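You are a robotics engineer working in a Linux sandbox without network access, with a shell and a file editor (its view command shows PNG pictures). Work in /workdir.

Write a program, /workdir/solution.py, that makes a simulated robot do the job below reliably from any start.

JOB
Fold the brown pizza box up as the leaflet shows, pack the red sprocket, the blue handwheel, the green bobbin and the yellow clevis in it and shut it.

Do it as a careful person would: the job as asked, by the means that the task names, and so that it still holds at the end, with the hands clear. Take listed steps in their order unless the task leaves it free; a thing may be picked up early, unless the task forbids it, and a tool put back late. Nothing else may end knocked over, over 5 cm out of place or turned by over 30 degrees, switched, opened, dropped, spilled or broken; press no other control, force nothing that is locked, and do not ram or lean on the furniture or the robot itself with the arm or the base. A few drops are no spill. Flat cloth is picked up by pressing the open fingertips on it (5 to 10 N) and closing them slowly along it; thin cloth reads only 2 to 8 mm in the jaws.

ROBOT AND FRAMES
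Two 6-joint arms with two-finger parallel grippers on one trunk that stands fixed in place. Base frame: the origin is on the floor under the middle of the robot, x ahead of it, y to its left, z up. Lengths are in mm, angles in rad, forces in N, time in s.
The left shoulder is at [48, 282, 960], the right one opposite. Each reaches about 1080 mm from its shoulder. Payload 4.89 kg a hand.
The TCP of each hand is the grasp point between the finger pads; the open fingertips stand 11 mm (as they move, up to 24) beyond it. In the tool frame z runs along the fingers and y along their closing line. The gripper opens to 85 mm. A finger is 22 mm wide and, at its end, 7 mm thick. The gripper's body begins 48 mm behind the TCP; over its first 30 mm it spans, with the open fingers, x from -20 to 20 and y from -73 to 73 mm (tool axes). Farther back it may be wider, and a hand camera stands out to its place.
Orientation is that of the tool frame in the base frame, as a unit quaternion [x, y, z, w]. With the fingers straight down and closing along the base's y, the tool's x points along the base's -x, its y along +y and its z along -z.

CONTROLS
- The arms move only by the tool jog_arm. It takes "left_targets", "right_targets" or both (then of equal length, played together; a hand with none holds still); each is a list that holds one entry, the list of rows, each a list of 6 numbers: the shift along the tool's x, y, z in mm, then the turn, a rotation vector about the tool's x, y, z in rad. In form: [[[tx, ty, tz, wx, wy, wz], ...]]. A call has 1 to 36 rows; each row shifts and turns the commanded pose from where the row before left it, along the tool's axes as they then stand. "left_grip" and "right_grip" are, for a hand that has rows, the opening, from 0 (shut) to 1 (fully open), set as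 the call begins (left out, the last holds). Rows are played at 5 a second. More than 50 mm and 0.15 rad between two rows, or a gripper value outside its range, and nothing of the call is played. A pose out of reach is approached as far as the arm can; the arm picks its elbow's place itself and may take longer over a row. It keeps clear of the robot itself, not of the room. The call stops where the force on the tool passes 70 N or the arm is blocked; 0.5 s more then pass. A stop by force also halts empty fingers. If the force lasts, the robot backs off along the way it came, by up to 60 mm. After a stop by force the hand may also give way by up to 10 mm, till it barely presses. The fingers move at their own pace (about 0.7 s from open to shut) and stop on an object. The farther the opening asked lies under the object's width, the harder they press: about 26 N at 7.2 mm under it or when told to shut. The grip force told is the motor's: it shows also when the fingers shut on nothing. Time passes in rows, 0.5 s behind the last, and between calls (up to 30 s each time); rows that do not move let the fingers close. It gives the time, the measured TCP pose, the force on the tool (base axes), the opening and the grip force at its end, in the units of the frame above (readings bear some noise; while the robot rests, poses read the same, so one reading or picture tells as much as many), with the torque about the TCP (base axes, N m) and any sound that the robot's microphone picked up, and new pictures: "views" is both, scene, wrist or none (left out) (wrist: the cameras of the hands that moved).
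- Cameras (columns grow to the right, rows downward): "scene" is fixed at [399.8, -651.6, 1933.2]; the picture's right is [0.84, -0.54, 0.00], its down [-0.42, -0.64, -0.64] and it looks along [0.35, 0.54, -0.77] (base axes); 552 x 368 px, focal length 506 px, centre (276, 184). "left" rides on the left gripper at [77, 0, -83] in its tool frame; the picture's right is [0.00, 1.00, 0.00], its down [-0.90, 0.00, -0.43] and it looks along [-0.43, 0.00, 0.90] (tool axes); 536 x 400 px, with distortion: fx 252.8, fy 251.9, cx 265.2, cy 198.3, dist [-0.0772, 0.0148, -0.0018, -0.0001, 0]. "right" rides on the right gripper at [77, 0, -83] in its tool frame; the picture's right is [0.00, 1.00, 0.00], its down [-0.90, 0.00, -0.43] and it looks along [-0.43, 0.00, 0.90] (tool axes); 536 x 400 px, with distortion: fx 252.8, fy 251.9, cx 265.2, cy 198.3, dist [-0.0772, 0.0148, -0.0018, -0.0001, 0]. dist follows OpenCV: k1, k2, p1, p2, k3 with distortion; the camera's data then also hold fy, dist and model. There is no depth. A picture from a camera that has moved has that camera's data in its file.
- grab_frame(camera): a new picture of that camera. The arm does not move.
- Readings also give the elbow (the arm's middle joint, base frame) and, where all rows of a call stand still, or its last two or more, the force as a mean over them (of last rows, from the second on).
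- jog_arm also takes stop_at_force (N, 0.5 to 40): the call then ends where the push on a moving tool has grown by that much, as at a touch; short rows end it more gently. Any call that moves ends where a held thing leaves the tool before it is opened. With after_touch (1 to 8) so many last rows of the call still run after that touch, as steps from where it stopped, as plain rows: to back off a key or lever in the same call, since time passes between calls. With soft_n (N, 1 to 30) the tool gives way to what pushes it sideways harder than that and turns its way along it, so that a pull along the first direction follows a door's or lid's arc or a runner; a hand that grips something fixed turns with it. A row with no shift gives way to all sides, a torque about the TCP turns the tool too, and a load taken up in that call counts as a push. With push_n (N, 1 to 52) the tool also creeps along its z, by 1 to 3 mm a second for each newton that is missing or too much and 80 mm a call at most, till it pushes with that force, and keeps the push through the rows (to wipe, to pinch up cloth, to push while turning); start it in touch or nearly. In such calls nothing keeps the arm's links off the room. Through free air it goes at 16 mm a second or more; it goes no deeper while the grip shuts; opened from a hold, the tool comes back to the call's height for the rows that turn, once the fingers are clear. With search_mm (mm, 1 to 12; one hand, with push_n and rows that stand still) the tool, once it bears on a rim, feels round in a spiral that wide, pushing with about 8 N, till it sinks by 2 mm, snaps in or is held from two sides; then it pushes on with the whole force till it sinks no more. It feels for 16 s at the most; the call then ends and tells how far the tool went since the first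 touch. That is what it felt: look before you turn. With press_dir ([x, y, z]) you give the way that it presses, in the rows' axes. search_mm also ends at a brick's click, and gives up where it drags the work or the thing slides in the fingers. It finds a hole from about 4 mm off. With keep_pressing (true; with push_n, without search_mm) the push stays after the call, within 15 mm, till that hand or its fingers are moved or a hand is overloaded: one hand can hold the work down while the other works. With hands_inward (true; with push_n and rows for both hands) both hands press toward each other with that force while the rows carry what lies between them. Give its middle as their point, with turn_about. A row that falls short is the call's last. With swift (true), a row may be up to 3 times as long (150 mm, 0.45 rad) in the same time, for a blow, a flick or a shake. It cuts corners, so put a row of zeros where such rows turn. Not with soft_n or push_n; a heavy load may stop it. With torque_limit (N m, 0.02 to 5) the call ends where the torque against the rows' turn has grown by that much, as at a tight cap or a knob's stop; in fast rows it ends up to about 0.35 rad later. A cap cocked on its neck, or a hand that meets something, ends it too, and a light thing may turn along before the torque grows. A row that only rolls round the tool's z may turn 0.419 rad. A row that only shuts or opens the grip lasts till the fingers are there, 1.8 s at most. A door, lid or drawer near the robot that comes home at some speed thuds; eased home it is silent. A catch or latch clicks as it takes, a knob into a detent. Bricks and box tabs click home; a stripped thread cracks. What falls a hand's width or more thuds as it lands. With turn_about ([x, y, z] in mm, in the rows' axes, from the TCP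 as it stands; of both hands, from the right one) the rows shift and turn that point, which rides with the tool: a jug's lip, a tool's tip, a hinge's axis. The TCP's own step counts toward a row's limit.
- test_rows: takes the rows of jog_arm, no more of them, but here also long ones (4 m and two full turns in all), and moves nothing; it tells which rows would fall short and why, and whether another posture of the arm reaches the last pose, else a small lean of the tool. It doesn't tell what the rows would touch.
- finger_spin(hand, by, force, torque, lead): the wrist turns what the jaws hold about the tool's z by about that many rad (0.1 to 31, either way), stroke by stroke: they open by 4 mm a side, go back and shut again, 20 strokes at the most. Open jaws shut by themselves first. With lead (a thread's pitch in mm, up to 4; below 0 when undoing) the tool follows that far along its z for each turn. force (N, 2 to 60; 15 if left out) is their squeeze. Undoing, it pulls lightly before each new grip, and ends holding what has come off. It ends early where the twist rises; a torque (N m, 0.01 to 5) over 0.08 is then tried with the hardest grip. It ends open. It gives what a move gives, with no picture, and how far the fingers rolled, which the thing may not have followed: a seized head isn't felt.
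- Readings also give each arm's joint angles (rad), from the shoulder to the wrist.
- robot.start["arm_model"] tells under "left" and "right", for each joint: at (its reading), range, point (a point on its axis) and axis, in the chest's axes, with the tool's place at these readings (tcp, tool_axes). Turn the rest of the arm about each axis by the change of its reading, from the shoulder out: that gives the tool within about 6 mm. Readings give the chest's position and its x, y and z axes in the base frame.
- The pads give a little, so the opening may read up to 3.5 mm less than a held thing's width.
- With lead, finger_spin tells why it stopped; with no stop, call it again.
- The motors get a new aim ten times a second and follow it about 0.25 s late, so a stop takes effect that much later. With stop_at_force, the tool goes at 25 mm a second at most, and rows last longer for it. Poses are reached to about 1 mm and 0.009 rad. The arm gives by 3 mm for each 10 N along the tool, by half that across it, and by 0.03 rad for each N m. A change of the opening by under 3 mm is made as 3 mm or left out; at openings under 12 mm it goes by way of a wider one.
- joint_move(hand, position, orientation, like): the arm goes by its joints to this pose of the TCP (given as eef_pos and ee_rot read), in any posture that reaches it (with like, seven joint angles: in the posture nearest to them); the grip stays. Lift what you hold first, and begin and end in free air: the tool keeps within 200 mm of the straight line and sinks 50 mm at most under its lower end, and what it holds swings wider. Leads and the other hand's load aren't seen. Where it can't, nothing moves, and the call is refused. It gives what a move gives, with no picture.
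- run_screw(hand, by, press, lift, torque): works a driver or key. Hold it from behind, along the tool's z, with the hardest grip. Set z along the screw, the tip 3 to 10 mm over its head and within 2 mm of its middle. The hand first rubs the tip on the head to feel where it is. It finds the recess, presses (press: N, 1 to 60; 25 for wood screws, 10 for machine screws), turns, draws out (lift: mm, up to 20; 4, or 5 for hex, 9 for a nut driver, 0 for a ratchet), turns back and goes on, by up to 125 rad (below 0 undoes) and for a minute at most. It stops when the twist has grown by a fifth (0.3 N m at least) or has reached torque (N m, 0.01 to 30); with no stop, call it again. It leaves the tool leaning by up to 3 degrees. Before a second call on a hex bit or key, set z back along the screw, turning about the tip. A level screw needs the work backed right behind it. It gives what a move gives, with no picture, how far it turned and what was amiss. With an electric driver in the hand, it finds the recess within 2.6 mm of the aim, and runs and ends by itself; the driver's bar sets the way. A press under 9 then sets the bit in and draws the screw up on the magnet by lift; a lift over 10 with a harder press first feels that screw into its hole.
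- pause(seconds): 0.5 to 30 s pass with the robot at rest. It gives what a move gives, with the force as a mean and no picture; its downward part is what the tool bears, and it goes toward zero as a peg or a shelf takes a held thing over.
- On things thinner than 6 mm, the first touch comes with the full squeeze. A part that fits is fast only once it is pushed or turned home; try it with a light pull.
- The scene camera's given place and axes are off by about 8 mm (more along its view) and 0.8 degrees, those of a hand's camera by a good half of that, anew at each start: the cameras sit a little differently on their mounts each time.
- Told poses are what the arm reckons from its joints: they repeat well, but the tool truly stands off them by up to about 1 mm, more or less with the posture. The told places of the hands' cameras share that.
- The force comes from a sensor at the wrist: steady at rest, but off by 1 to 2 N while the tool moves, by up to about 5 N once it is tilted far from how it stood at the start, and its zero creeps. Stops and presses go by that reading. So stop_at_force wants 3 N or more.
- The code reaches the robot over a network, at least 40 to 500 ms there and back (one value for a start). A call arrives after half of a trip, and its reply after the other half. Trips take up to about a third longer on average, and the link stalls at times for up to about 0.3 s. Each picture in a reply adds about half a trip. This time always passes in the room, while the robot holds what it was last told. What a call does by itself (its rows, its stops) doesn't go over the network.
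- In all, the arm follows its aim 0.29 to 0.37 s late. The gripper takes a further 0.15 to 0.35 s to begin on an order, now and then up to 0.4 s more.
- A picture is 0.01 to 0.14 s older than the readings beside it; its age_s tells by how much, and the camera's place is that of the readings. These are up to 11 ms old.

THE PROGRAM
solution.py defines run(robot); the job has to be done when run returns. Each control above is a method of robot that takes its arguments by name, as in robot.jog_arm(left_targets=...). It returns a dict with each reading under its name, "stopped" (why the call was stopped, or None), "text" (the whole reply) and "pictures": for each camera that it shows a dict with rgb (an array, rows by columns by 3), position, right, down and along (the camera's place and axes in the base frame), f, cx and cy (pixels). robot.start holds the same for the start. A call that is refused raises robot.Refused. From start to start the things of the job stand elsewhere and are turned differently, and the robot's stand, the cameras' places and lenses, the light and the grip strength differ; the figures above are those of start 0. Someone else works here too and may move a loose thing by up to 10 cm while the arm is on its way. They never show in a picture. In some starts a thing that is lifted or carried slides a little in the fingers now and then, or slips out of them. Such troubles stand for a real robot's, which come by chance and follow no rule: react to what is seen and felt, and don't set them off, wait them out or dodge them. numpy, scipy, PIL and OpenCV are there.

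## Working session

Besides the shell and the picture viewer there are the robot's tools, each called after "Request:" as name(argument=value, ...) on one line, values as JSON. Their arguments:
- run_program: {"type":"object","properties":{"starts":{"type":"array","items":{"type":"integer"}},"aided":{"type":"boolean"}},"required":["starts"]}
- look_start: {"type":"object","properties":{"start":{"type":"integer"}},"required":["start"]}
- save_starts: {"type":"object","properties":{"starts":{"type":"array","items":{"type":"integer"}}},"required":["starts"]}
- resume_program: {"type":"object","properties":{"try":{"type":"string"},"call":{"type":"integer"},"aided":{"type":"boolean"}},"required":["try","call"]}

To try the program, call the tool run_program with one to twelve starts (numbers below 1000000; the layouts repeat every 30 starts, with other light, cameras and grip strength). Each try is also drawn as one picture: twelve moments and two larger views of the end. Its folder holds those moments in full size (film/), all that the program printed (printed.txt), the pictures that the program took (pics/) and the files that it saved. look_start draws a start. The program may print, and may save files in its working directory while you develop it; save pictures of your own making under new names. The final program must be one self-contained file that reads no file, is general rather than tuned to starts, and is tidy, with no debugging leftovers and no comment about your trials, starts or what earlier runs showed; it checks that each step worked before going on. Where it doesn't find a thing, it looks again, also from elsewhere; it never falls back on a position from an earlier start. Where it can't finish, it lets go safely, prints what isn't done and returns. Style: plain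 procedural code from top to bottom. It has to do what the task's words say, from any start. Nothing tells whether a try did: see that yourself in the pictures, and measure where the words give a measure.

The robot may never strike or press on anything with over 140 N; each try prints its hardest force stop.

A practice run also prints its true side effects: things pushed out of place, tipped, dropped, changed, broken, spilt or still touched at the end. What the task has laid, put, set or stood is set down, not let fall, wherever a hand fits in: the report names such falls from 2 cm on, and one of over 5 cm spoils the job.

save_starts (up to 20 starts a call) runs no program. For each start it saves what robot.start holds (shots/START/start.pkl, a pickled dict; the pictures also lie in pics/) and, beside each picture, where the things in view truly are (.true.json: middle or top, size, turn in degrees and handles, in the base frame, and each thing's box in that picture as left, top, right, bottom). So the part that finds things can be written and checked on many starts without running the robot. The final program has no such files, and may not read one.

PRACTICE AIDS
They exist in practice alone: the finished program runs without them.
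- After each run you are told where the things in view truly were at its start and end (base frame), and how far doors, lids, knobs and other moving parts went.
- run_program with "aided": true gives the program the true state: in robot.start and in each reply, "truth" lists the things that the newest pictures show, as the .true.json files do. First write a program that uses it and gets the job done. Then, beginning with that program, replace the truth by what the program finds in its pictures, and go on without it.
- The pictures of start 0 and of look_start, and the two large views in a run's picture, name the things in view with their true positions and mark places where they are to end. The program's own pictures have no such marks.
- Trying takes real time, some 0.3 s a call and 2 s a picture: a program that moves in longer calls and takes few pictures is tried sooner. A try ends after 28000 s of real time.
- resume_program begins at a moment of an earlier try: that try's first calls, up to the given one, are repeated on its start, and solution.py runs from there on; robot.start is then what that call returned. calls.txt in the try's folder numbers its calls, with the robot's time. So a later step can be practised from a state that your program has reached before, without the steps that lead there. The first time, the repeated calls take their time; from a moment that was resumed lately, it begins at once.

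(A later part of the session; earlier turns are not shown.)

```bash
cd /workdir/src; cat a_core.py b_model.py
```

```text
"""Fold the pizza box, pack the four parts in it and shut it.

Lengths are in mm, angles in degrees.  The box frame has its origin on the table under the middle of the
box's floor, y toward the lid and z up.  The box is worked on with its lid toward the robot, so that +x is
the left arm's side.  A pose is a pair (position, rotation matrix) in the robot's base frame.
"""
from collections import namedtuple

import cv2
import numpy as np
from scipy.spatial.transform import Rotation

HANDS = ('left', 'right')
SIDE = {'left': 1, 'right': -1}
OTHER = {'left': 'right', 'right': 'left'}
UP = np.array([0., 0., 1.])
FINGERS_DOWN = np.diag([-1., 1., -1.])
TIP = (0, 0, 24)       # the end of the shut fingers in the tool frame
CAMERA = (77, 0, -83)  # about where a hand's camera sits in it
STRETCH = 785          # the longest comfortable way from shoulder to wrist
S = {}                 # what is known of the robot and the things


class Trouble(Exception):
    """A step did not go as it should."""


# ---------------------------------------------------------------- small geometry

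def sin(a):
    return np.sin(np.radians(a))


def cos(a):
    return np.cos(np.radians(a))


def tan(a):
    return np.tan(np.radians(a))


def wrap(a):
    return (a + 180) % 360 - 180


def unit(v):
    return np.array(v, float) / np.linalg.norm(v)


def turned(axis, angle):
    return cv2.Rodrigues(unit(axis) * np.radians(angle))[0]


def frame(z, x):
    """The rotation with this z axis whose x axis is nearest to x."""
    z = unit(z)
    x = unit(x - z * (z @ x))
    return np.column_stack([x, np.cross(z, x), z])


def set_box(x, y, yaw):
    S['c'], S['B'], S['yaw'] = np.array([x, y, S['table']]), turned(UP, yaw), yaw


def world(p):
    return S['c'] + np.array(p, float) @ S['B'].T


def in_box(p):
    return (np.array(p, float) - S['c']) @ S['B']


# ---------------------------------------------------------------- poses of the hands

def tip_length(width):
    """How far the fingertips stand beyond the TCP at this opening."""
    return 24 - 13 * (width / 85) ** 2.7


def from_shoulder(h, p):
    return np.array([p[0] - 60, p[1] - 420 * SIDE[h], 0])


def bearing(h, p):
    """The heading of the arm's plane when its wrist is at p."""
    d = from_shoulder(h, p)
    return np.degrees(np.arctan2(d[1], d[0]) + SIDE[h] * np.arcsin(min(1, 134 / np.linalg.norm(d))))


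def wrist_joints(h, pose):
    """Where the wrist's last and middle joints lie."""
    p, R = pose
    last = p - 242 * R[:, 2]
    return last, last + 100 * unit(np.cross(np.cross(UP, from_shoulder(h, last)), R[:, 2]))


def stretch(h, pose):
    """The distance from the shoulder to the wrist."""
    middle = wrist_joints(h, pose)[1]
    return np.hypot(np.linalg.norm(from_shoulder(h, middle)), middle[2] - 960)


def at(p, z, x, point=TIP):
    """The pose that puts this point of the tool at p, with the tool's axes z and x (all in the box frame)."""
    R = S['B'] @ frame(z, x)
    return world(p) - R @ point, R


def reaching(h, p, z, x, point=TIP):
    """The same, but leaning toward the shoulder as far as the arm's reach demands."""
    away = unit(from_shoulder(h, world(p))) @ S['B']
    for lean in range(0, 56, 2):
        pose = at(p, unit(z) + tan(lean) * away, x, point)
        if stretch(h, pose) < STRETCH:
            break
    return pose


def moved(pose, d):
    return pose[0] + S['B'] @ d, pose[1]


def shifted(h, d):
    return moved(S['aim'][h], d)


def measured(h):
    r = S['reply']
    return np.array(r[h + '_eef_pos'], float), Rotation.from_quat(r[h + '_ee_rot']).as_matrix()


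def fingertip(h, point=TIP):
    p, R = measured(h)
    return p + R @ point


def opening(h):
    return S['reply'][h + '_grip_width']


def lean_and_spin(h, pose):
    """A hand's attitude as a lean (two numbers) and a spin, counted so that the last joint stays in its range."""
    p, R = pose
    axis = np.cross(-UP, R[:, 2])
    size = np.linalg.norm(axis)
    lean = axis / max(size, 1e-9) * np.arctan2(size, -R[2, 2])
    M = Rotation.from_rotvec(-lean).as_matrix() @ R @ FINGERS_DOWN
    limit = np.radians(180 + bearing(h, p - 242 * R[:, 2]))
    return np.array([lean[0], lean[1], (np.arctan2(M[1, 0], M[0, 0]) - limit) % (2 * np.pi) + limit - 2 * np.pi])


def turning(h, a, b):
    """The attitudes between two poses as a function of 0..1, and the size of the turn in rad."""
    direct = Rotation.from_matrix(a[1].T @ b[1]).as_rotvec()
    first = lean_and_spin(h, a)
    change = lean_and_spin(h, b) - first
    if np.linalg.norm(direct) < .7 and abs(change[2]) < 3:
        return lambda u: a[1] @ Rotation.from_rotvec(direct * u).as_matrix(), np.linalg.norm(direct)

    def attitude(u):
        x, y, spin = first + change * u
        return (Rotation.from_rotvec([x, y, 0]) * Rotation.from_rotvec([0, 0, spin])).as_matrix() @ FINGERS_DOWN
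    return attitude, np.hypot(change[0], change[1]) + abs(change[2])


# ---------------------------------------------------------------- moving

def note(reply):
    S['reply'] = reply
    S['heard'] += reply.get('heard') or ''
    return reply


def wait(seconds):
    note(S['robot'].pause(seconds=seconds))


def take_stand(hands):
    """Make the hands' aims what they now are, allowing for the give of the arm."""
    for h in hands:
        p, R = measured(h)
        force = np.array(S['reply'][h + '_force'])
        S['aim'][h] = (p - .3 * force * (np.linalg.norm(force) > 2.5), R)


def move(ways, step=40, turn=.13, grip=None, rest=0, **options):
    """Take each hand through its pose or list of poses, in rows of at most step mm and turn rad.

    grip gives openings in mm, rest a number of still rows at the end.  Returns whether a touch ended the move.
    """
    ways = {h: [S['aim'][h]] + (w if isinstance(w, list) else [w]) for h, w in ways.items()}
    paths = {h: [w[0]] for h, w in ways.items()}
    for i in range(1, max(len(w) for w in ways.values())):
        legs = {h: (w[min(i, len(w)) - 1], w[min(i, len(w) - 1)]) for h, w in ways.items()}
        turns = {h: turning(h, a, b) for h, (a, b) in legs.items()}
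        n = int(np.ceil(max(max(np.linalg.norm(b[0] - a[0]) / step, turns[h][1] / turn, 1e-3) for h, (a, b) in legs.items())))
        for h, (a, b) in legs.items():
            paths[h] += [(a[0] + (b[0] - a[0]) * u, turns[h][0](u)) for u in np.arange(1, n + 1) / n]
    for path in paths.values():
        path += [path[-1]] * rest
    done, total = 0, len(path) - 1
    while done < total:
        call = {h + '_grip': min(1., width / 85) for h, width in (grip or {}).items()}
        for h, path in paths.items():
            poses = [S['aim'][h]] + path[done + 1:done + 37]
            call[h + '_targets'] = [[np.r_[R.T @ (q - p), Rotation.from_matrix(R.T @ Q).as_rotvec()].tolist()
                                     for (p, R), (q, Q) in zip(poses, poses[1:])]]
            S['aim'][h] = poses[-1]
        try:
            reply = note(S['robot'].jog_arm(**call, **options))
        except S['robot'].Refused as refusal:
            take_stand(paths)
            raise Trouble('a move was refused: %s' % refusal)
        stop = reply['stopped'] or next((key for key in reply if 'out of reach' in key), '')
        if stop or 'push_n' in options:
            take_stand(paths)
        if 'as much as was asked' in stop:
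            return True
        if 'left the tool' in stop and not S['carrying']:
            done += int(stop.split('row ')[1].split()[0])
            return move({h: path[min(done, total):] for h, path in paths.items()}, 49, .149, grip, **options)
        if stop:
            raise Trouble(stop)
        done += 36
    return False


def raised(h, pose, z):
    """The pose lifted to at least this height, and drawn toward the shoulder if it is then out of reach."""
    p, R = np.r_[pose[0][:2], max(z, pose[0][2])], pose[1]
    while stretch(h, (p, R)) > max(STRETCH + 15, stretch(h, pose)):
        p = p - 3 * unit(from_shoulder(h, p))
    return p, R


def travel(goals, height=150, grip=None):
    """Go up to this height over the table, across, and down to the goals."""
    ways = {}
    for h, (q, Q) in goals.items():
        p, R = S['aim'][h]
        z = max(S['table'] + height, min(p[2], q[2]))
        ways[h] = [raised(h, (p, R), z), raised(h, (q, Q), z), (q, Q)]
    move(ways, 45, .145, grip)


def set_grip(h, width):
    move({h: S['aim'][h]}, grip={h: width}, rest=3)


def downward(h):
    return (-UP @ S['aim'][h][1]).tolist()


def touch(h, way, step=40):
    """Move by way (box frame) until the hand meets something."""
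    if not move({h: shifted(h, way)}, step, stop_at_force=4):
        raise Trouble('the %s hand found nothing to touch' % h)


def press(h, force):
    """Come down on what lies under the fingertips and keep pressing on it."""
    touch(h, [0, 0, -40])
    move({h: S['aim'][h]}, rest=3, push_n=force, keep_pressing=True, press_dir=downward(h))


def slide(h, way, force):
    """Press on what the fingertips touch and take it along by way (box frame)."""
    move({h: S['aim'][h]}, rest=3, push_n=force, press_dir=downward(h))
    move({h: shifted(h, way)}, 8, push_n=force, press_dir=downward(h))


def hold_down(h, p, out, back, camera=None, force=25):
    """Hold the box down at p with the shut fingers, leaning outward and back to leave room for the other hand."""
    s = SIDE[h]
    pose = reaching(h, np.add(p, [0, 0, 22]), [-s * tan(out), -tan(back), -1], camera or [s, 0, 0])
    travel({h: pose}, grip={h: 0})
    press(h, force)


def lift(hands, by):
    move({h: shifted(h, [0, 0, by]) for h in hands}, rest=1)
    take_stand(hands)


# ---------------------------------------------------------------- the box

def mirrored(half):
    return half + [(-x, y) for x, y in half[::-1]]


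def blank():
    """The panels of the blank: name -> (parent, a point on the crease, the crease's axis, flat outline)."""
    panels = {
        'floor': (None, None, None, mirrored([(91.5, -96.5), (91.5, 96.5)])),
        'front': ('floor', (0, -96.5), (-1, 0), mirrored([(91, -96.5), (91, -145.5)])),
        'top': ('front', (0, -145.5), (-1, 0), mirrored([(88, -145.5), (88, -152.2)])),
        'inner': ('top', (0, -152.2), (-1, 0), mirrored([(88.2, -152.2), (85.6, -200)])),
        'back': ('floor', (0, 96.5), (1, 0), mirrored([(91, 96.5), (91, 145.6)])),
        'lid': ('back', (0, 145.6), (1, 0), mirrored([(86.8, 145.6), (86.8, 328.6)])),
        'flap': ('lid', (0, 328.6), (1, 0), mirrored([(82, 328.6), (71, 368.6)]))}
    for h, s in SIDE.items():
        for name, parent, (x, y), axis, outline in (
                ('side', 'floor', (91.5, 0), (0, -s),
                 [(91.5, -93.2), (140.1, -93.2), (140.1, 93.2), (91.5, 93.2)]),
                ('front ear', h + ' side', (0, -93.2), (-1, 0),
                 [(93.5, -93.2), (93.5, -152.5), (127, -152.5), (138.2, -139.5), (138.2, -93.2)]),
                ('back ear', h + ' side', (0, 93.2), (1, 0),
                 [(93.5, 93.2), (93.5, 149), (127, 149), (138.2, 136.5), (138.2, 93.2)]),
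                ('wing', 'lid', (86.8, 0), (0, -s),
                 [(86.8, 150.5), (104, 160), (119, 178), (127.7, 200), (127.7, 305), (86.8, 321)])):
            panels[h + ' ' + name] = (parent, (s * x, y), axis, [(s * u, v) for u, v in outline])
    return panels


PANELS = blank()
CREASES = [name for name in PANELS if name != 'floor']
CARD = 3              # its thickness
OVERHANG = 112        # the table's edge lies this far behind the middle of the floor while the tray is folded


def folded(angles):
    """The rotation and shift of each panel (box frame) at these crease angles."""
    placed = {'floor': (np.eye(3), np.zeros(3))}
    for name, (parent, point, axis, _) in PANELS.items():
        if parent:
            R, t = placed[parent]
            Q, hinge = turned([*axis, 0], angles.get(name, 0)), np.array([*point, CARD / 2])
            placed[name] = (R @ Q, R @ (hinge - Q @ hinge) + t)
    return placed


def distance_from_blank(p, centre, yaw):
    """How far a point of the table lies from the flat blank at this place."""
    q = tuple((np.r_[np.subtract(p[:2], centre[:2]), 0] @ turned(UP, yaw))[:2])
    return -max(cv2.pointPolygonTest(np.float32(panel[3]), q, True) for panel in PANELS.values())
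```

```bash
cd /workdir/src; cat c_vision.py
```

```text
# ---------------------------------------------------------------- pictures

def prepare(camera, picture):
    """A view: the camera's data, the colours with the cast taken out, how brown each pixel is and where the hand is not."""
    rgb = np.float32(picture['rgb'])
    for limit in (.3, .15):
        grey = rgb[(np.ptp(rgb, axis=2) < limit * rgb.max(2)) & (rgb.min(2) > 60) & (rgb.max(2) < 250)]
        white = np.median(grey / grey[:, 1:2], axis=0) if len(grey) > 1000 else np.ones(3, np.float32)
        rgb /= white
    view = {'camera': camera, 'position': np.array(picture['position']), 'dist': np.array(picture.get('dist', np.zeros(5))),
            'axes': np.array([picture['right'], picture['down'], picture['along']]), 'rgb': cv2.GaussianBlur(rgb, (0, 0), .8),
            'f': np.array([picture['f'], picture.get('fy', picture['f'])]), 'centre': np.array([picture['cx'], picture['cy']])}
    r, g, b = view['rgb'].transpose(2, 0, 1)
    view['brown'], view['free'] = r - b, np.ones(r.shape, np.uint8)
    fingers = np.array(mirrored([(.13, .06), (.17, .24), (.39, .28), (1.2, .85)]))
    cv2.fillPoly(view['free'], [np.int32(fingers * view['f'] + view['centre'])], 0)
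    chroma = (r - b) / (r + b + 20)
    view['card'] = np.clip((np.minimum(chroma, .75 - chroma) - .13) / .06, -1, 1) * view['free']
    return view


def take_view(camera):
    return prepare(camera, S['robot'].grab_frame(camera=camera)['pictures'][camera])


def camera_pose(view, state):
    """The camera's place and axes, set right by what is known of its mount."""
    error = np.array([state.get((view['camera'], i), 0.) for i in range(6)])
    return view['position'] + error[:3] @ view['axes'], cv2.Rodrigues(np.radians(error[3:]))[0] @ view['axes']


def project(view, state, points):
    position, axes = camera_pose(view, state)
    x, y, z = ((points - position) @ axes.T).T
    x, y = np.clip(np.array([x, y]) / np.maximum(z, 20), -1.5, 1.5)
    (k1, k2, p1, p2, k3), r = view['dist'], x * x + y * y
    gain = 1 + r * (k1 + r * (k2 + r * k3)) + 2 * p1 * y + 2 * p2 * x
    return np.column_stack([x * gain + p2 * r, y * gain + p1 * r]) * view['f'] + view['centre'] - .5


def on_level(view, pixels, z):
    """The points at the height z that these pixels show."""
    position, axes = camera_pose(view, S['mount'])
    flat = cv2.undistortPoints(((pixels + .5 - view['centre']) / view['f'])[:, None], np.eye(3), view['dist'])[:, 0]
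    rays = np.c_[flat, np.ones(len(flat))] @ axes
    return position + rays * (z - position[2]) / np.minimum(rays[:, 2:], -.05)


def sample(image, pixels):
    return cv2.remap(image, np.float32(pixels), None, cv2.INTER_LINEAR)


# ---------------------------------------------------------------- finding the box
# A state of the box is a dict of x, y, yaw and the crease angles; it also carries the errors of the cameras' mounts.

PLACE_SPREAD = {'x': 10, 'y': 10, 'yaw': 3}
MOUNT_SPREAD = {(h, i): 3 if i < 3 else .3 for h in HANDS for i in range(6)}


def known_state():
    return {**S['mount'], **S['fold'], 'x': S['c'][0], 'y': S['c'][1], 'yaw': S['yaw']}


def rim(outline, spacing):
    """Points along a panel's outline on both faces, the corners first, each with a second point 1 mm further on."""
    corners = np.array(outline, float)
    points = []
    for a, b in zip(corners, np.roll(corners, -1, axis=0)):
        n = int(np.linalg.norm(b - a) / spacing) + 1
        points += [[[*(a + (b - a) * u + unit(b - a) * on), z] for on in (0, 1)] for u in np.arange(n) / n for z in (0, CARD)]
    return np.array(points)


COARSE_RIMS = {name: rim(panel[3], 50)[:, 0] for name, panel in PANELS.items()}
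FINE_RIMS = {name: rim(panel[3], 6) for name, panel in PANELS.items()}


def placed(state, rims):
    """The rims' points in the base frame."""
    B, c = turned(UP, state['yaw']), [state['x'], state['y'], S['table']]
    return np.concatenate([rims[name] @ (B @ R).T + (B @ t + c) for name, (R, t) in folded(state).items()])


def silhouette(view, state, points, scale=1):
    pixels = np.int32(((project(view, state, points) + .5) * scale - .5) * 16)
    mask = np.zeros(np.multiply(view['free'].shape, scale), np.uint8)
    for panel in np.split(pixels, np.cumsum([len(r) for r in COARSE_RIMS.values()])[:-1]):
        cv2.fillConvexPoly(mask, cv2.convexHull(panel), 1, shift=4)
    return mask


def cover(views, state):
    """The card pixels less the other pixels that the box covers in this state."""
    points, total = placed(state, COARSE_RIMS), 0
    for view in views:
        mask = silhouette(view, state, points)
        total += cv2.mean(view['card'], mask)[0] * cv2.countNonZero(mask)
    return total


def slide_to_fit(views, state, steps):
    """Shift and turn the box, by ever smaller steps, as long as it covers more card."""
    best = cover(views, state)
    for step in steps:
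        before = None
        while before != best:
            before = best
            for name, change in [(name, s * step * size) for name, size in (('x', 1), ('y', 1), ('yaw', .3)) for s in (1, -1)]:
                other = {**state, name: state[name] + change}
                score = cover(views, other)
                if score > best + 1:
                    best, state = score, other
    return state


def bend_to_fit(views, state, names):
    """Try each named crease through its whole range; it stays as it is unless another angle is clearly better."""
    for name in names:
        now = state[name]
        options = [{**state, name: a} for a in [now, *range(-15, 126, 5)]]
        state = max(options, key=lambda other: cover(views, other) - 20 * (other is not options[0]) - abs(other[name] - now) / 2)
    return state


def match_outline(view, state, reach):
    """For the rim points on the silhouette: their index, pixel, outward normal and how far out the card's edge is seen."""
    points = placed(state, FINE_RIMS)
    pixels = project(view, state, points[:, 0])
    along = project(view, state, points[:, 1]) - pixels
    normals = along[:, ::-1] * [1, -1] / (np.linalg.norm(along, axis=1, keepdims=True) + 1e-9)
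    mask = silhouette(view, state, placed(state, COARSE_RIMS), 4)

    def across(image, offsets, scale=1):
        return sample(image, (pixels[:, None] + normals[:, None] * np.array(offsets)[:, None] + .5) * scale - .5)
    normals *= 1 - 2 * np.float32(across(mask, [1], 4))
    usable = across(view['free'], [-reach - 2, reach + 2]).all(1) & (across(mask, [-2, .6, 2, 4], 4) == [1, 0, 0, 0]).all(1)
    offsets = np.arange(-reach, reach + .1, .125)
    fall = across(view['brown'], offsets - 1) - across(view['brown'], offsets + 1)
    fall *= across(view['card'], offsets + 3) < .5
    peak = np.where(fall > .75 * fall.max(1, keepdims=True), fall, 0) * (np.abs(offsets - offsets[fall.argmax(1), None]) < 2)
    out = np.where(fall.max(1) > 6, (peak ** 2) @ offsets / ((peak ** 2).sum(1) + 1e-9), 99)
    return np.flatnonzero(usable), pixels[usable], normals[usable], out[usable]


def fit_outline(views, state, spread):
    """Refine the values named in spread, which tells how well each is known already, on the edges in the views.

    Returns the state and the share of its outline that is then seen where it should be.
    """
    names, sigma, first = list(spread), np.array(list(spread.values())), np.array([state[name] for name in spread])
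    for reach in (9, 7, 5, 4, 3, 3):
        matches = [match_outline(view, state, reach) for view in views]

        def outward(other):
            points = placed(other, FINE_RIMS)[:, 0]
            return np.concatenate([((project(view, other, points[index]) - pixels) * normals).sum(1)
                                   for view, (index, pixels, normals, _) in zip(views, matches)])
        out = np.concatenate([match[3] for match in matches])
        J = np.column_stack([outward({**state, name: state[name] + .1}) / .1 for name in names])
        weight = np.maximum(0, 1 - (out / (reach * .9)) ** 2) ** 2
        now = np.array([state[name] for name in names])
        now += np.linalg.solve(J.T * weight @ J + np.diag(sigma ** -2.), J.T * weight @ out + (first - now) / sigma ** 2)
        state = {**state, **dict(zip(names, now))}
    return state, np.mean(np.abs(out) < 1.5) if len(out) > 50 else 0


def anywhere(views, state):
    """The box put where the card is seen, at the turn that fits best."""
    spots = np.concatenate([on_level(view, np.argwhere(view['card'][::4, ::4] > .9)[:, ::-1] * 4., S['table']) for view in views])
    spots = spots[(np.abs(spots[:, :2] - [800, 150]) < [350, 650]).all(1)]
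    if len(spots) < 100:
        return state
    options = []
    for yaw in state['yaw'] + (np.arange(0, 360, 30) if state['front'] < 30 else np.array([0, -30, 30])):
        x, y, _ = np.median(spots, axis=0) - placed({**state, 'x': 0, 'y': 0, 'yaw': yaw}, COARSE_RIMS).mean(0)
        options.append(slide_to_fit(views, {**state, 'x': x, 'y': y, 'yaw': yaw}, (32, 16, 8)))
    return slide_to_fit(views, max(options, key=lambda other: cover(views, other)), (4, 2))


def guesses(views, expected):
    """States to begin a fit from: first what the last step may have made of the box, then ever less likely ones."""
    before, names = known_state(), [name for name in expected if name in CREASES]
    stages = [{**before, **{name: before[name] + u * (value - before[name]) for name, value in expected.items()}}
              for u in ((1, .5, 0) if expected else (1,))]

    def best(options):
        return max(options, key=lambda state: cover(views, state) + 30 * (state is options[0]))
    yield best([slide_to_fit(views, bend_to_fit(views, state, names), (4, 2)) for state in stages])
    state = best([bend_to_fit(views, slide_to_fit(views, state, (16, 8, 4, 2)), names * 2) for state in stages])
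    yield state
    yield bend_to_fit(views, anywhere(views, state), names)
    yield bend_to_fit(views, state, [name for name in CREASES if name in S['spread']] * 2)


def see_box(views, expected):
    """Take over the state of the box that the views show, if any; expected holds what the last step was to change."""
    found, least = None, .6
    for guess in guesses(views, expected):
        state, share = fit_outline(views, guess, {**S['spread'], **{name: 3 for name in expected if name in CREASES}})
        if share > least:
            found, least = state, share + .05
        if share > .85:
            break
    if found:
        set_box(found['x'], found['y'], found['yaw'])
        S['fold'] = {name: found[name] for name in CREASES}
    return found is not None


# ---------------------------------------------------------------- finding the parts

Part = namedtuple('Part', 'long short high hue tolerance saturation spot')
PARTS = {'red sprocket': Part(50, 50, 21, 358, 16, .5, (31, -45)),
         'blue handwheel': Part(47, 47, 22, 221, 20, .42, (31, 16)),
         'green bobbin': Part(40, 40, 24, 131, 30, .3, (-34, -36)),
         'yellow clevis': Part(47, 26, 20, 45, 9, .58, (-36, 24))}


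def place_in_box(name):
    return in_box([*S['parts'][name][:2], 0])[:2]


def from_middle(name):
    """How far the part lies from the middle of the box's floor, sideways or lengthways."""
    return np.abs(place_in_box(name)).max()


def hull_of(part, x, y, yaw):
    """The corners of an upright prism that just holds the part."""
    if part.long == part.short:
        outline = [(cos(a), sin(a)) for a in range(0, 360, 20)]
    else:
        outline = [(1, 1), (1, -1), (-1, -1), (-1, 1)]
    corners = [(u * part.long / 2, v * part.short / 2, z) for u, v in outline for z in (0, part.high)]
    return np.array(corners) @ turned(UP, yaw).T + [x, y, S['table']]


def sightings(view, part):
    """For each blob of the part's colour over the table: how like the part it is, and its place (x, y, yaw)."""
    hue, saturation, value = cv2.split(cv2.cvtColor(view['rgb'], cv2.COLOR_RGB2HSV))
    off = wrap(hue - part.hue) / part.tolerance
    mask = np.uint8((np.abs(off) < 1) & (saturation > part.saturation) & (value > 25))
    for blob in cv2.findContours(mask, cv2.RETR_EXTERNAL, cv2.CHAIN_APPROX_SIMPLE)[0]:
        if cv2.contourArea(blob) < 40:
            continue
        hull = cv2.convexHull(blob)
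        moments = cv2.moments(hull)
        x, y, _ = on_level(view, np.array([[moments['m10'], moments['m01']]]) / moments['m00'], S['table'] + part.high / 2)[0]
        if not (S['span'][0] < x < S['span'][1] and abs(y) < 700):
            continue
        inside = cv2.fillConvexPoly(np.zeros_like(mask), hull, 1)
        ring = cv2.dilate(inside, np.ones((17, 17))) > cv2.dilate(inside, np.ones((7, 7)))
        on_light_ground = np.mean(value[ring] > .3 * np.median(value[saturation < .5]))
        trust = on_light_ground * min(1, 1.6 - 2 * abs(np.median(off[inside * mask > 0])))
        for yaw in range(0, 180, 3) if part.long > part.short else [0]:
            model = cv2.convexHull(np.float32(project(view, S['mount'], hull_of(part, x, y, yaw))))
            common = cv2.intersectConvexConvex(np.float32(hull), model)[0]
            yield trust * common / (moments['m00'] + cv2.contourArea(model) - common), (x, y, yaw)


def see_parts(views, names=PARTS):
    """Take over the places of the parts that the views show; returns their names."""
    seen = set()
    for name in names:
        likeness, place = max((s for view in views for s in sightings(view, PARTS[name])), default=(0, None))
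        if likeness > .5:
            S['parts'][name] = np.array(place)
            seen.add(name)
    return seen


# ---------------------------------------------------------------- looking

def lookout(h, heading=0):
    """A pose from which a hand's camera sees the whole box; heading swings the hand round the box."""
    out = turned(UP, SIDE[h] * heading) @ [0, SIDE[h], 0] @ S['B']
    return reaching(h, [0, 60, 250] + 80 * out, -UP - tan(15) * out, out)


def park(h):
    """Take an idle hand well out of the other's way."""
    p, R = lookout(h)
    move({h: (p + [0, SIDE[h] * 245, 0], R)}, rest=2)


def withdraw():
    """Take both hands straight up and out to their lookouts."""
    take_stand(HANDS)
    travel({h: lookout(h) for h in HANDS}, 260)
    move({h: S['aim'][h] for h in HANDS}, grip={h: 0 for h in HANDS}, rest=3)
    take_stand(HANDS)


def search(what, found):
    """Look over the table from high up, from one place after another, until found(views) holds; returns all views."""
    R, views = frame([tan(10), 0, -1], [-1, 0, 0]), []
    for x, y in ((685, 0), (770, -120), (640, 120)):
        take_stand(HANDS)
        travel({h: (np.array([x, y + 80 + 250 * SIDE[h], S['table'] + 350]), R) for h in HANDS}, 300)
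        move({h: S['aim'][h] for h in HANDS}, grip={h: 0 for h in HANDS}, rest=4)
        views += [take_view(h) for h in HANDS]
        if found(views):
            return views
    raise Trouble(what + ' could not be found')


def look(expected):
    """Withdraw the hands and find the box and the parts; look again if the box is not where the hands look."""
    for _ in range(3):
        withdraw()
        views, centre = [take_view(h) for h in HANDS], world([0, 60, 0])
        if not see_box(views, expected):
            search('the box', lambda views: see_box(views[-2:], expected))
        elif np.linalg.norm(world([0, 60, 0]) - centre) < 80:
            break
        expected = {}
    S['in sight'] = see_parts(views)


def calibrate():
    """See the flat blank from all round, and so learn how the hands' cameras sit on their mounts."""
    for _ in range(3):
        look({})
        views = [take_view(h) for h in HANDS]
        for h in HANDS:
            park(OTHER[h])
            views.append(take_view(OTHER[h]))
            for heading in (65, 130):
                move({h: lookout(h, heading)}, rest=2)
                views.append(take_view(h))
            move({h: lookout(h)})
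        state, share = fit_outline(views, known_state(), S['spread'])
        if share > .85:
            S['mount'] = {key: state[key] for key in MOUNT_SPREAD}
            S['spread'] = {**PLACE_SPREAD, **{name: .7 for name in CREASES}}
            return look({})
    raise Trouble('the views of the blank do not agree')
```

```bash
cd /workdir/src; cat d_steps.py
```

```text
# ---------------------------------------------------------------- bringing the blank to the table's edge

def feel_table():
    """Touch the table's front edge and its top with the right hand, away from the blank and the parts."""
    def room(y):
        spots = [(x, y) for x in range(520, 760, 20)]
        return min([distance_from_blank(p, S['c'], S['yaw']) for p in spots] +
                   [np.linalg.norm(part[:2] - p) - 25 for part in S['parts'].values() for p in spots])
    y = max(range(-300, 120, 10), key=lambda y: min(room(y), 60) - abs(y + 150) / 100)
    toward = S['B'][0]
    travel({'right': (np.array([500, y, S['table'] + 14]), FINGERS_DOWN)}, grip={'right': 0})
    touch('right', toward * 230)
    S['edge'] = fingertip('right')[0] + 11
    S['span'] = (S['edge'] - 60, S['edge'] + 450)
    move({'right': [shifted('right', ahead * toward + up * UP) for ahead, up in ((-15, 0), (-15, 30), (28, 30))]})
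    touch('right', -40 * UP, 3)
    S['table'] = fingertip('right')[2]
    set_box(*S['c'][:2], S['yaw'])


def clear_way(places):
    """Whether the blank keeps off the parts at all of these places (x, y, yaw)."""
    return all(distance_from_blank(part, place, place[2]) > 45 for part in S['parts'].values() for place in places)


def turning_place():
    """The nearest place along the table's edge at which the blank can be turned without meeting a part."""
    x, yaws = S['edge'] + OVERHANG, S['yaw'] + wrap(90 - S['yaw']) * np.linspace(0, 1, 20)
    for y in range(170, 460, 10):
        if clear_way([(x, y, yaw) for yaw in yaws]):
            break
    return x, y


def beside_parts(x, gap=200):
    """A place for the box at this x, as near to the middle between the arms as the parts on the table allow."""
    loose = [part for name, part in S['parts'].items() if from_middle(name) > 95]
    return x, max([170] + [part[1] + gap for part in loose if part[0] < x + gap + 30])


def drag(goal):
    """Slide the box over the table under the left hand's fingertips."""
    way = in_box([*goal, S['table']])
    spot = np.array([0, 68. if S['fold']['flap'] > 30 else 30., 25])
    R = min((reaching('left', p, -UP, -S['B'][0])[1] for p in (spot, spot + way)), key=lambda R: -R[2, 2])
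    park('right')
    travel({'left': (world(spot) - R @ TIP, R)}, grip={'left': 0})
    touch('left', [0, 0, -40])
    slide('left', way * 1.05, 14)


def swing():
    """Turn the blank's lid toward the robot: one hand pins the floor, the other pushes a wing's edge."""
    turn = wrap(90 - S['yaw'])
    pusher = 'left' if turn > 0 else 'right'
    s, along = SIDE[pusher], {'left': 255, 'right': 285}[pusher]

    def spot(angle, x=132.3, z=0):
        return turned(UP, angle) @ [s * x, along, z]

    def beside_wing(angle, x, z):
        return reaching(pusher, spot(angle, x, z), -UP, turned(UP, angle) @ [0, 1, 0])
    pin = reaching(OTHER[pusher], [0, 0, 25], unit(from_shoulder(OTHER[pusher], S['c'])) @ S['B'] * tan(15) - UP, -S['B'][0])
    travel({OTHER[pusher]: pin, pusher: beside_wing(0, 152, 25)}, grip={h: 0 for h in HANDS})
    press(OTHER[pusher], 8)
    angles, x = np.linspace(0, turn, int(abs(turn) / 2) + 2), 152
    if world(spot(0, 152))[0] > S['edge'] - 18:
        touch(pusher, [0, 0, -45])
        move({pusher: S['aim'][pusher]}, rest=3, push_n=10, press_dir=downward(pusher))
        while len(angles) > 1 and world(spot(angles[0], 142))[0] > S['edge'] - 20:
            level = in_box(S['aim'][pusher][0] + S['aim'][pusher][1] @ TIP)[2]
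            n = min(len(angles) - 1, int(np.clip((world(spot(angles[0], 142))[0] - S['edge'] + 30) / 11, 1, 6)))
            move({pusher: [beside_wing(a, 132.3, level) for a in angles[:n + 1]]}, 7, push_n=10, press_dir=downward(pusher))
            angles, x = angles[n:], 142
    keys = [(angles[0], x)] + [(a, 132.3) for a in angles] + [(turn, 152)]
    move({pusher: [beside_wing(*key, -20) for key in keys]}, 15)


# ---------------------------------------------------------------- folding the tray

def buckle_side(h):
    """Push against a flat side's edge and lead it upward, so that the side rises off the table."""
    s, point = SIDE[h], (-11, 0, 20)

    def finger(x, z):
        return at([s * x, 0, z], -UP, [s, 0, 0], point)
    hold_down(OTHER[h], [-s * 25, -10, CARD], 25, 10 if s > 0 else 0, force=35)
    travel({h: finger(150, 12)}, grip={h: 60})
    touch(h, [0, 0, -20], 3)
    level = in_box(fingertip(h, point))[2]
    lift([h], 4)
    move({h: finger(147, level + .2)}, 2, rest=1)
    if not move({h: finger(130, level + .2)}, 1.5, stop_at_force=5):
        raise Trouble('the finger missed the edge of the side')
    edge = s * in_box(fingertip(h, point))[0]
    arc = [(49 * (1 - cos(a)) + squeeze, 49 * sin(a) * (1 - a / 170))
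           for a, squeeze in [(10, 9), (18, 8), (28, 6), (38, 4), (50, 2), (60, 2)]]
    move({h: [finger(edge - way, level + z) for way, z in [(4, .2), (5, 3), (8.5, 3.5)] + arc]}, 1.5)
    move({h: finger(150, 22 + level)}, 6, rest=1)


def fold_side(h):
    """Push a side far past upright and hold it there, so that it springs back to upright."""
    s, point = SIDE[h], (-11, 0, 24)

    def finger(x, z, lean=0):
        return reaching(h, [s * x, -10, z], [-s * sin(lean), 0, -cos(lean)], [s, 0, 0], point)

    def on_side(a):
        lean = np.clip(a - 70, 0, 20)
        gap = 1.5 + 22 * max(0, sin(a - 180 + lean))
        return finger(91.5 + 38 * cos(a) + gap * sin(a), 1.5 + 38 * sin(a) - gap * cos(a), lean)
    hold_down(OTHER[h], [-s * 25, -30, CARD], 25, 10 if s > 0 else 0)
    travel({h: finger(150, 5)}, grip={h: 0})
    move({h: [finger(137, 6), finger(130, 17), finger(120, 27)] + [on_side(a) for a in [*range(60, 146, 10), 146]]}, 6)
    wait(7)
    move({h: [on_side(a) for a in range(146, 65, -15)] + [finger(118, 45), finger(118, 100)]}, 15)


def fold_ear(side, end):
    """Lead an ear round its crease with a fingertip, far past square, and hold it there."""
    s, e = SIDE[side], 1 if end == 'back' else -1
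    h = side if end == 'back' else 'left'

    def on_ear(a, z=10):
        along, out = np.array([-s * sin(a), e * cos(a), 0]), np.array([s * cos(a), e * sin(a), 0])
        return reaching(h, [s * 91.5, e * 93.2, z] + 44 * along + 1.5 * out, -UP - tan(6) * out, e * out, (-11 * e, 0, 24))
    if end == 'back':
        hold_down(OTHER[h], [-s * 25, -30, CARD], 25, 10 if s > 0 else 0)
    else:
        hold_down('right', [-10, 30, CARD], 15, 30)
    travel({h: on_ear(-32)}, grip={h: 0})
    move({h: [on_ear(a) for a in [*range(-20, 146, 10), 146]]}, 8)
    wait(5)
    move({h: [on_ear(a) for a in range(146, 60, -10)] + [on_ear(62), on_ear(62, 80)]}, 15)


def square_sides():
    """Nudge both sides upright again; folding the ears has pulled them outward."""
    def both(x):
        return {h: reaching(h, [SIDE[h] * x, 20, 30], -UP, [SIDE[h], 0, 0], (-11, 0, 20)) for h in HANDS}
    travel(both(130), grip={h: 34 for h in HANDS})
    move(both(92), 6, rest=8)
    move(both(115), 6)


def raise_front():
    """Tip the blank over the table's edge, get a finger under its front and fold the front wall up."""
    def finger(p):
        return reaching('left', p, [-sin(55), 0, -cos(55)], [-cos(55), 0, sin(55)], (11, 0, 24))

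    def under_front(a, r=82):
        along, up = np.array([0, -cos(a), sin(a)]), np.array([0, sin(a), cos(a)])
        return finger([70, -96.5, 1.5] + r * along - up * (1.5 + 17 * cos(a) ** 2 + 7 * sin(a)))
    behind = in_box([S['edge'], S['c'][1], 0])[1] + 113
    travel({'right': at([0, behind, 15], [tan(15), 0, -1], [0, 1, 0]), 'left': finger([115, -165, 23])},
           grip={h: 0 for h in HANDS})
    move({'right': shifted('right', [0, -3, -46])}, 4, rest=2)
    move({'left': shifted('left', [-45, 0, 0])}, 8)
    move({'right': shifted('right', [0, 3, 46])}, 5)
    hold_down('right', [10, 42, CARD], 20, 22, [0, 1, 0])
    move({'left': [under_front(a) for a in range(30, 91, 6)]}, 8)
    wait(5)
    move({'left': [under_front(a) for a in range(90, 39, -10)] + [under_front(40, 120), finger([150, -160, 130])]}, 15)


def knee(front):
    """The crease of the inner wall, with the front wall at this angle."""
    return np.array([12, -96.5 - 49 * cos(front) - 6.7 * cos(front + 8), 1.5 + 49 * sin(front) + 6.7 * sin(front + 8)])


def pinch(h):
    """Shut the fingers on a panel."""
    set_grip(h, 0)
    if opening(h) < CARD / 2:
        raise Trouble('the %s hand missed the card' % h)


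def curl_front():
    """Pinch the inner wall and bend it over toward the tray."""
    def on_inner(front, tilt, r=17):
        along = np.array([0, sin(tilt), cos(tilt)])
        return at(knee(front) + r * along, -along, [1, 0, 0])
    hold_down('right', [-34, 10, CARD], 33, 8)
    front = S['fold']['front']
    outside = [12, -115 - 103.5 * cos(front), min(66, 103.5 * sin(front) - 15)]
    travel({'left': reaching('left', outside, -UP, [1, 0, 0], (0, 42.5, 11))}, grip={'left': 85})
    move({'left': on_inner(90, 0)}, 8)
    pinch('left')
    move({'left': [on_inner(*k) for k in [(80, 3), (70, 7), (60, 15), (54, 25), (52, 38), (52, 52)]]}, 4, .08)
    wait(5)
    move({'left': [on_inner(52, 30), on_inner(54, 10)]}, 6)
    set_grip('left', 45)
    move({'left': on_inner(54, 10, 75)})


def lock_front():
    """Roll the inner wall down into the tray, then press on the wall's top and pinch it until its tabs click."""
    def hand(p, point=(0, -22.5, 22)):
        return reaching('left', p, -UP, [1, 0, 0], point)

    def on_inner(tilt):
        along, out, extra = np.array([0, sin(tilt), cos(tilt)]), np.array([0, -cos(tilt), sin(tilt)]), 7 * (tilt < 90)
        return hand(knee(86) + (34 + extra) * along + 1.5 * out - [0, extra, 0])

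    def astride(width, y, z):
        return hand([12, y, z], (0, max(width, 10) / 2, tip_length(width) - 1))
    hold_down('right', [-34, 10, CARD], 33, 8)
    if S['fold']['top'] + S['fold']['inner'] < 85:
        travel({'left': hand([12, -150, 80])}, grip={'left': 45})
        move({'left': [hand([12, -110, 82]), hand([12, -85, 82]), on_inner(65)]}, 6)
        move({'left': [on_inner(tilt) for tilt in (75, 85, 95, 105, 115, 124)]}, 4)
    else:
        travel({'left': astride(85, -150, 38)}, grip={'left': 85})
        move({'left': [astride(85, -125, 38), astride(85, -99, 45)]}, 4)
        for width, z in ((70, 46), (57, 45), (45, 40)):
            move({'left': astride(width, -100, z)}, 2, grip={'left': width}, rest=1)
    for width, y, z in ((33, -103, 33), (24, -100, 25), (19, -99, 20)):
        move({'left': astride(width, y, z)}, 2, grip={'left': width}, rest=1)
    lift(['right'], 80)
    travel({'right': reaching('right', [-66, -92, 72], [tan(33), -tan(5), -1], [0, 1, 0])}, 80)
    S['heard'] = ''
    for _ in range(5):
        move({'left': astride(0, -98, 24)}, grip={'left': 0}, rest=5)
        press('right', 40)
        move({'left': astride(0, -98, 12)}, 1.5, rest=5)
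        if S['heard'].count('click') > 1:
            break
        move({'left': astride(17, -98, 18)}, grip={'left': 17}, rest=10)
        lift(['right'], 40)
    S['locked'] = 'click' in S['heard']
    set_grip('left', 30)


# ---------------------------------------------------------------- folding the lid

def through(pose_at, keys, step=7):
    """The poses along a line through these sets of angles."""
    poses = []
    for a, b in zip(np.array(keys, float), np.array(keys[1:], float)):
        n = int(max(np.abs(b - a).max(), abs((b - a).sum())) / step) + 1
        poses += [pose_at(*(a + (b - a) * u)) for u in np.arange(1, n + 1) / n]
    return poses


def raise_back():
    """Lift the overhanging lid from below until the back wall stands."""
    def under_lid(a, x=107, r=118, lower=0):
        along, up = np.array([0, cos(a), sin(a)]), np.array([0, -sin(a), cos(a)])
        p = [x, 96.5, 1.5] + r * along - up * (1.5 + lower + 17 * cos(a) ** 2 + 7 * sin(a))
        return at(p, [-sin(48), 0, -cos(48)], [-cos(48), 0, sin(48)], (11, 0, 24))
    hold_down('right', [0, -25, CARD], 25, 0)
    travel({'left': under_lid(-4, 150, lower=10)}, grip={'left': 0})
    move({'left': [under_lid(-4, lower=10)] + [under_lid(a) for a in range(0, 91, 6)]}, 12)
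    wait(4)
    move({'left': [under_lid(a) for a in range(90, 19, -10)] + [under_lid(18, 160)]}, 20)


def fold_by_pinch(h, name, spot, out, camera, bent, rest):
    """Pinch a panel at spot, coming from the direction out (both on the flat blank), and bend it far past square.

    bent and rest are the angles of back wall, lid and this panel at the height of the bend and when it is let go.
    """
    def holding(back, lid, angle, away=0):
        R, t = folded({'back': back, 'lid': lid, name: angle})[name]
        return at(R @ (np.array([*spot, CARD / 2]) + away * np.array([*out, 0])) + t, -R @ [*out, 0], R @ [*camera, 0])
    now = (S['fold']['back'], S['fold']['lid'], S['fold'][name])
    hold_down(OTHER[h], [0, -26, CARD], 25, 0)
    travel({h: holding(*now, 55)}, 260, {h: 85})
    move({h: holding(*now, -7)}, 15)
    move({h: holding(*now)}, grip={h: 25}, rest=2)
    pinch(h)
    move({h: through(holding, [now, bent])}, 25)
    wait(6)
    move({h: through(holding, [bent, rest])}, 25)
    set_grip(h, 25)
    move({h: holding(*rest, 75)}, 20)


def fold_wing(h):
    s = SIDE[h]
    fold_by_pinch(h, h + ' wing', (s * 106, 255), (s * cos(38), sin(38)), (-s, 0), (40, 8, 118), (38, 3, 70))


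def fold_flap():
    fold_by_pinch('right', 'flap', (-20, 345), (-sin(25), cos(25)), (-1, 0), (24, 2, 118), (32, 2, 68))
```

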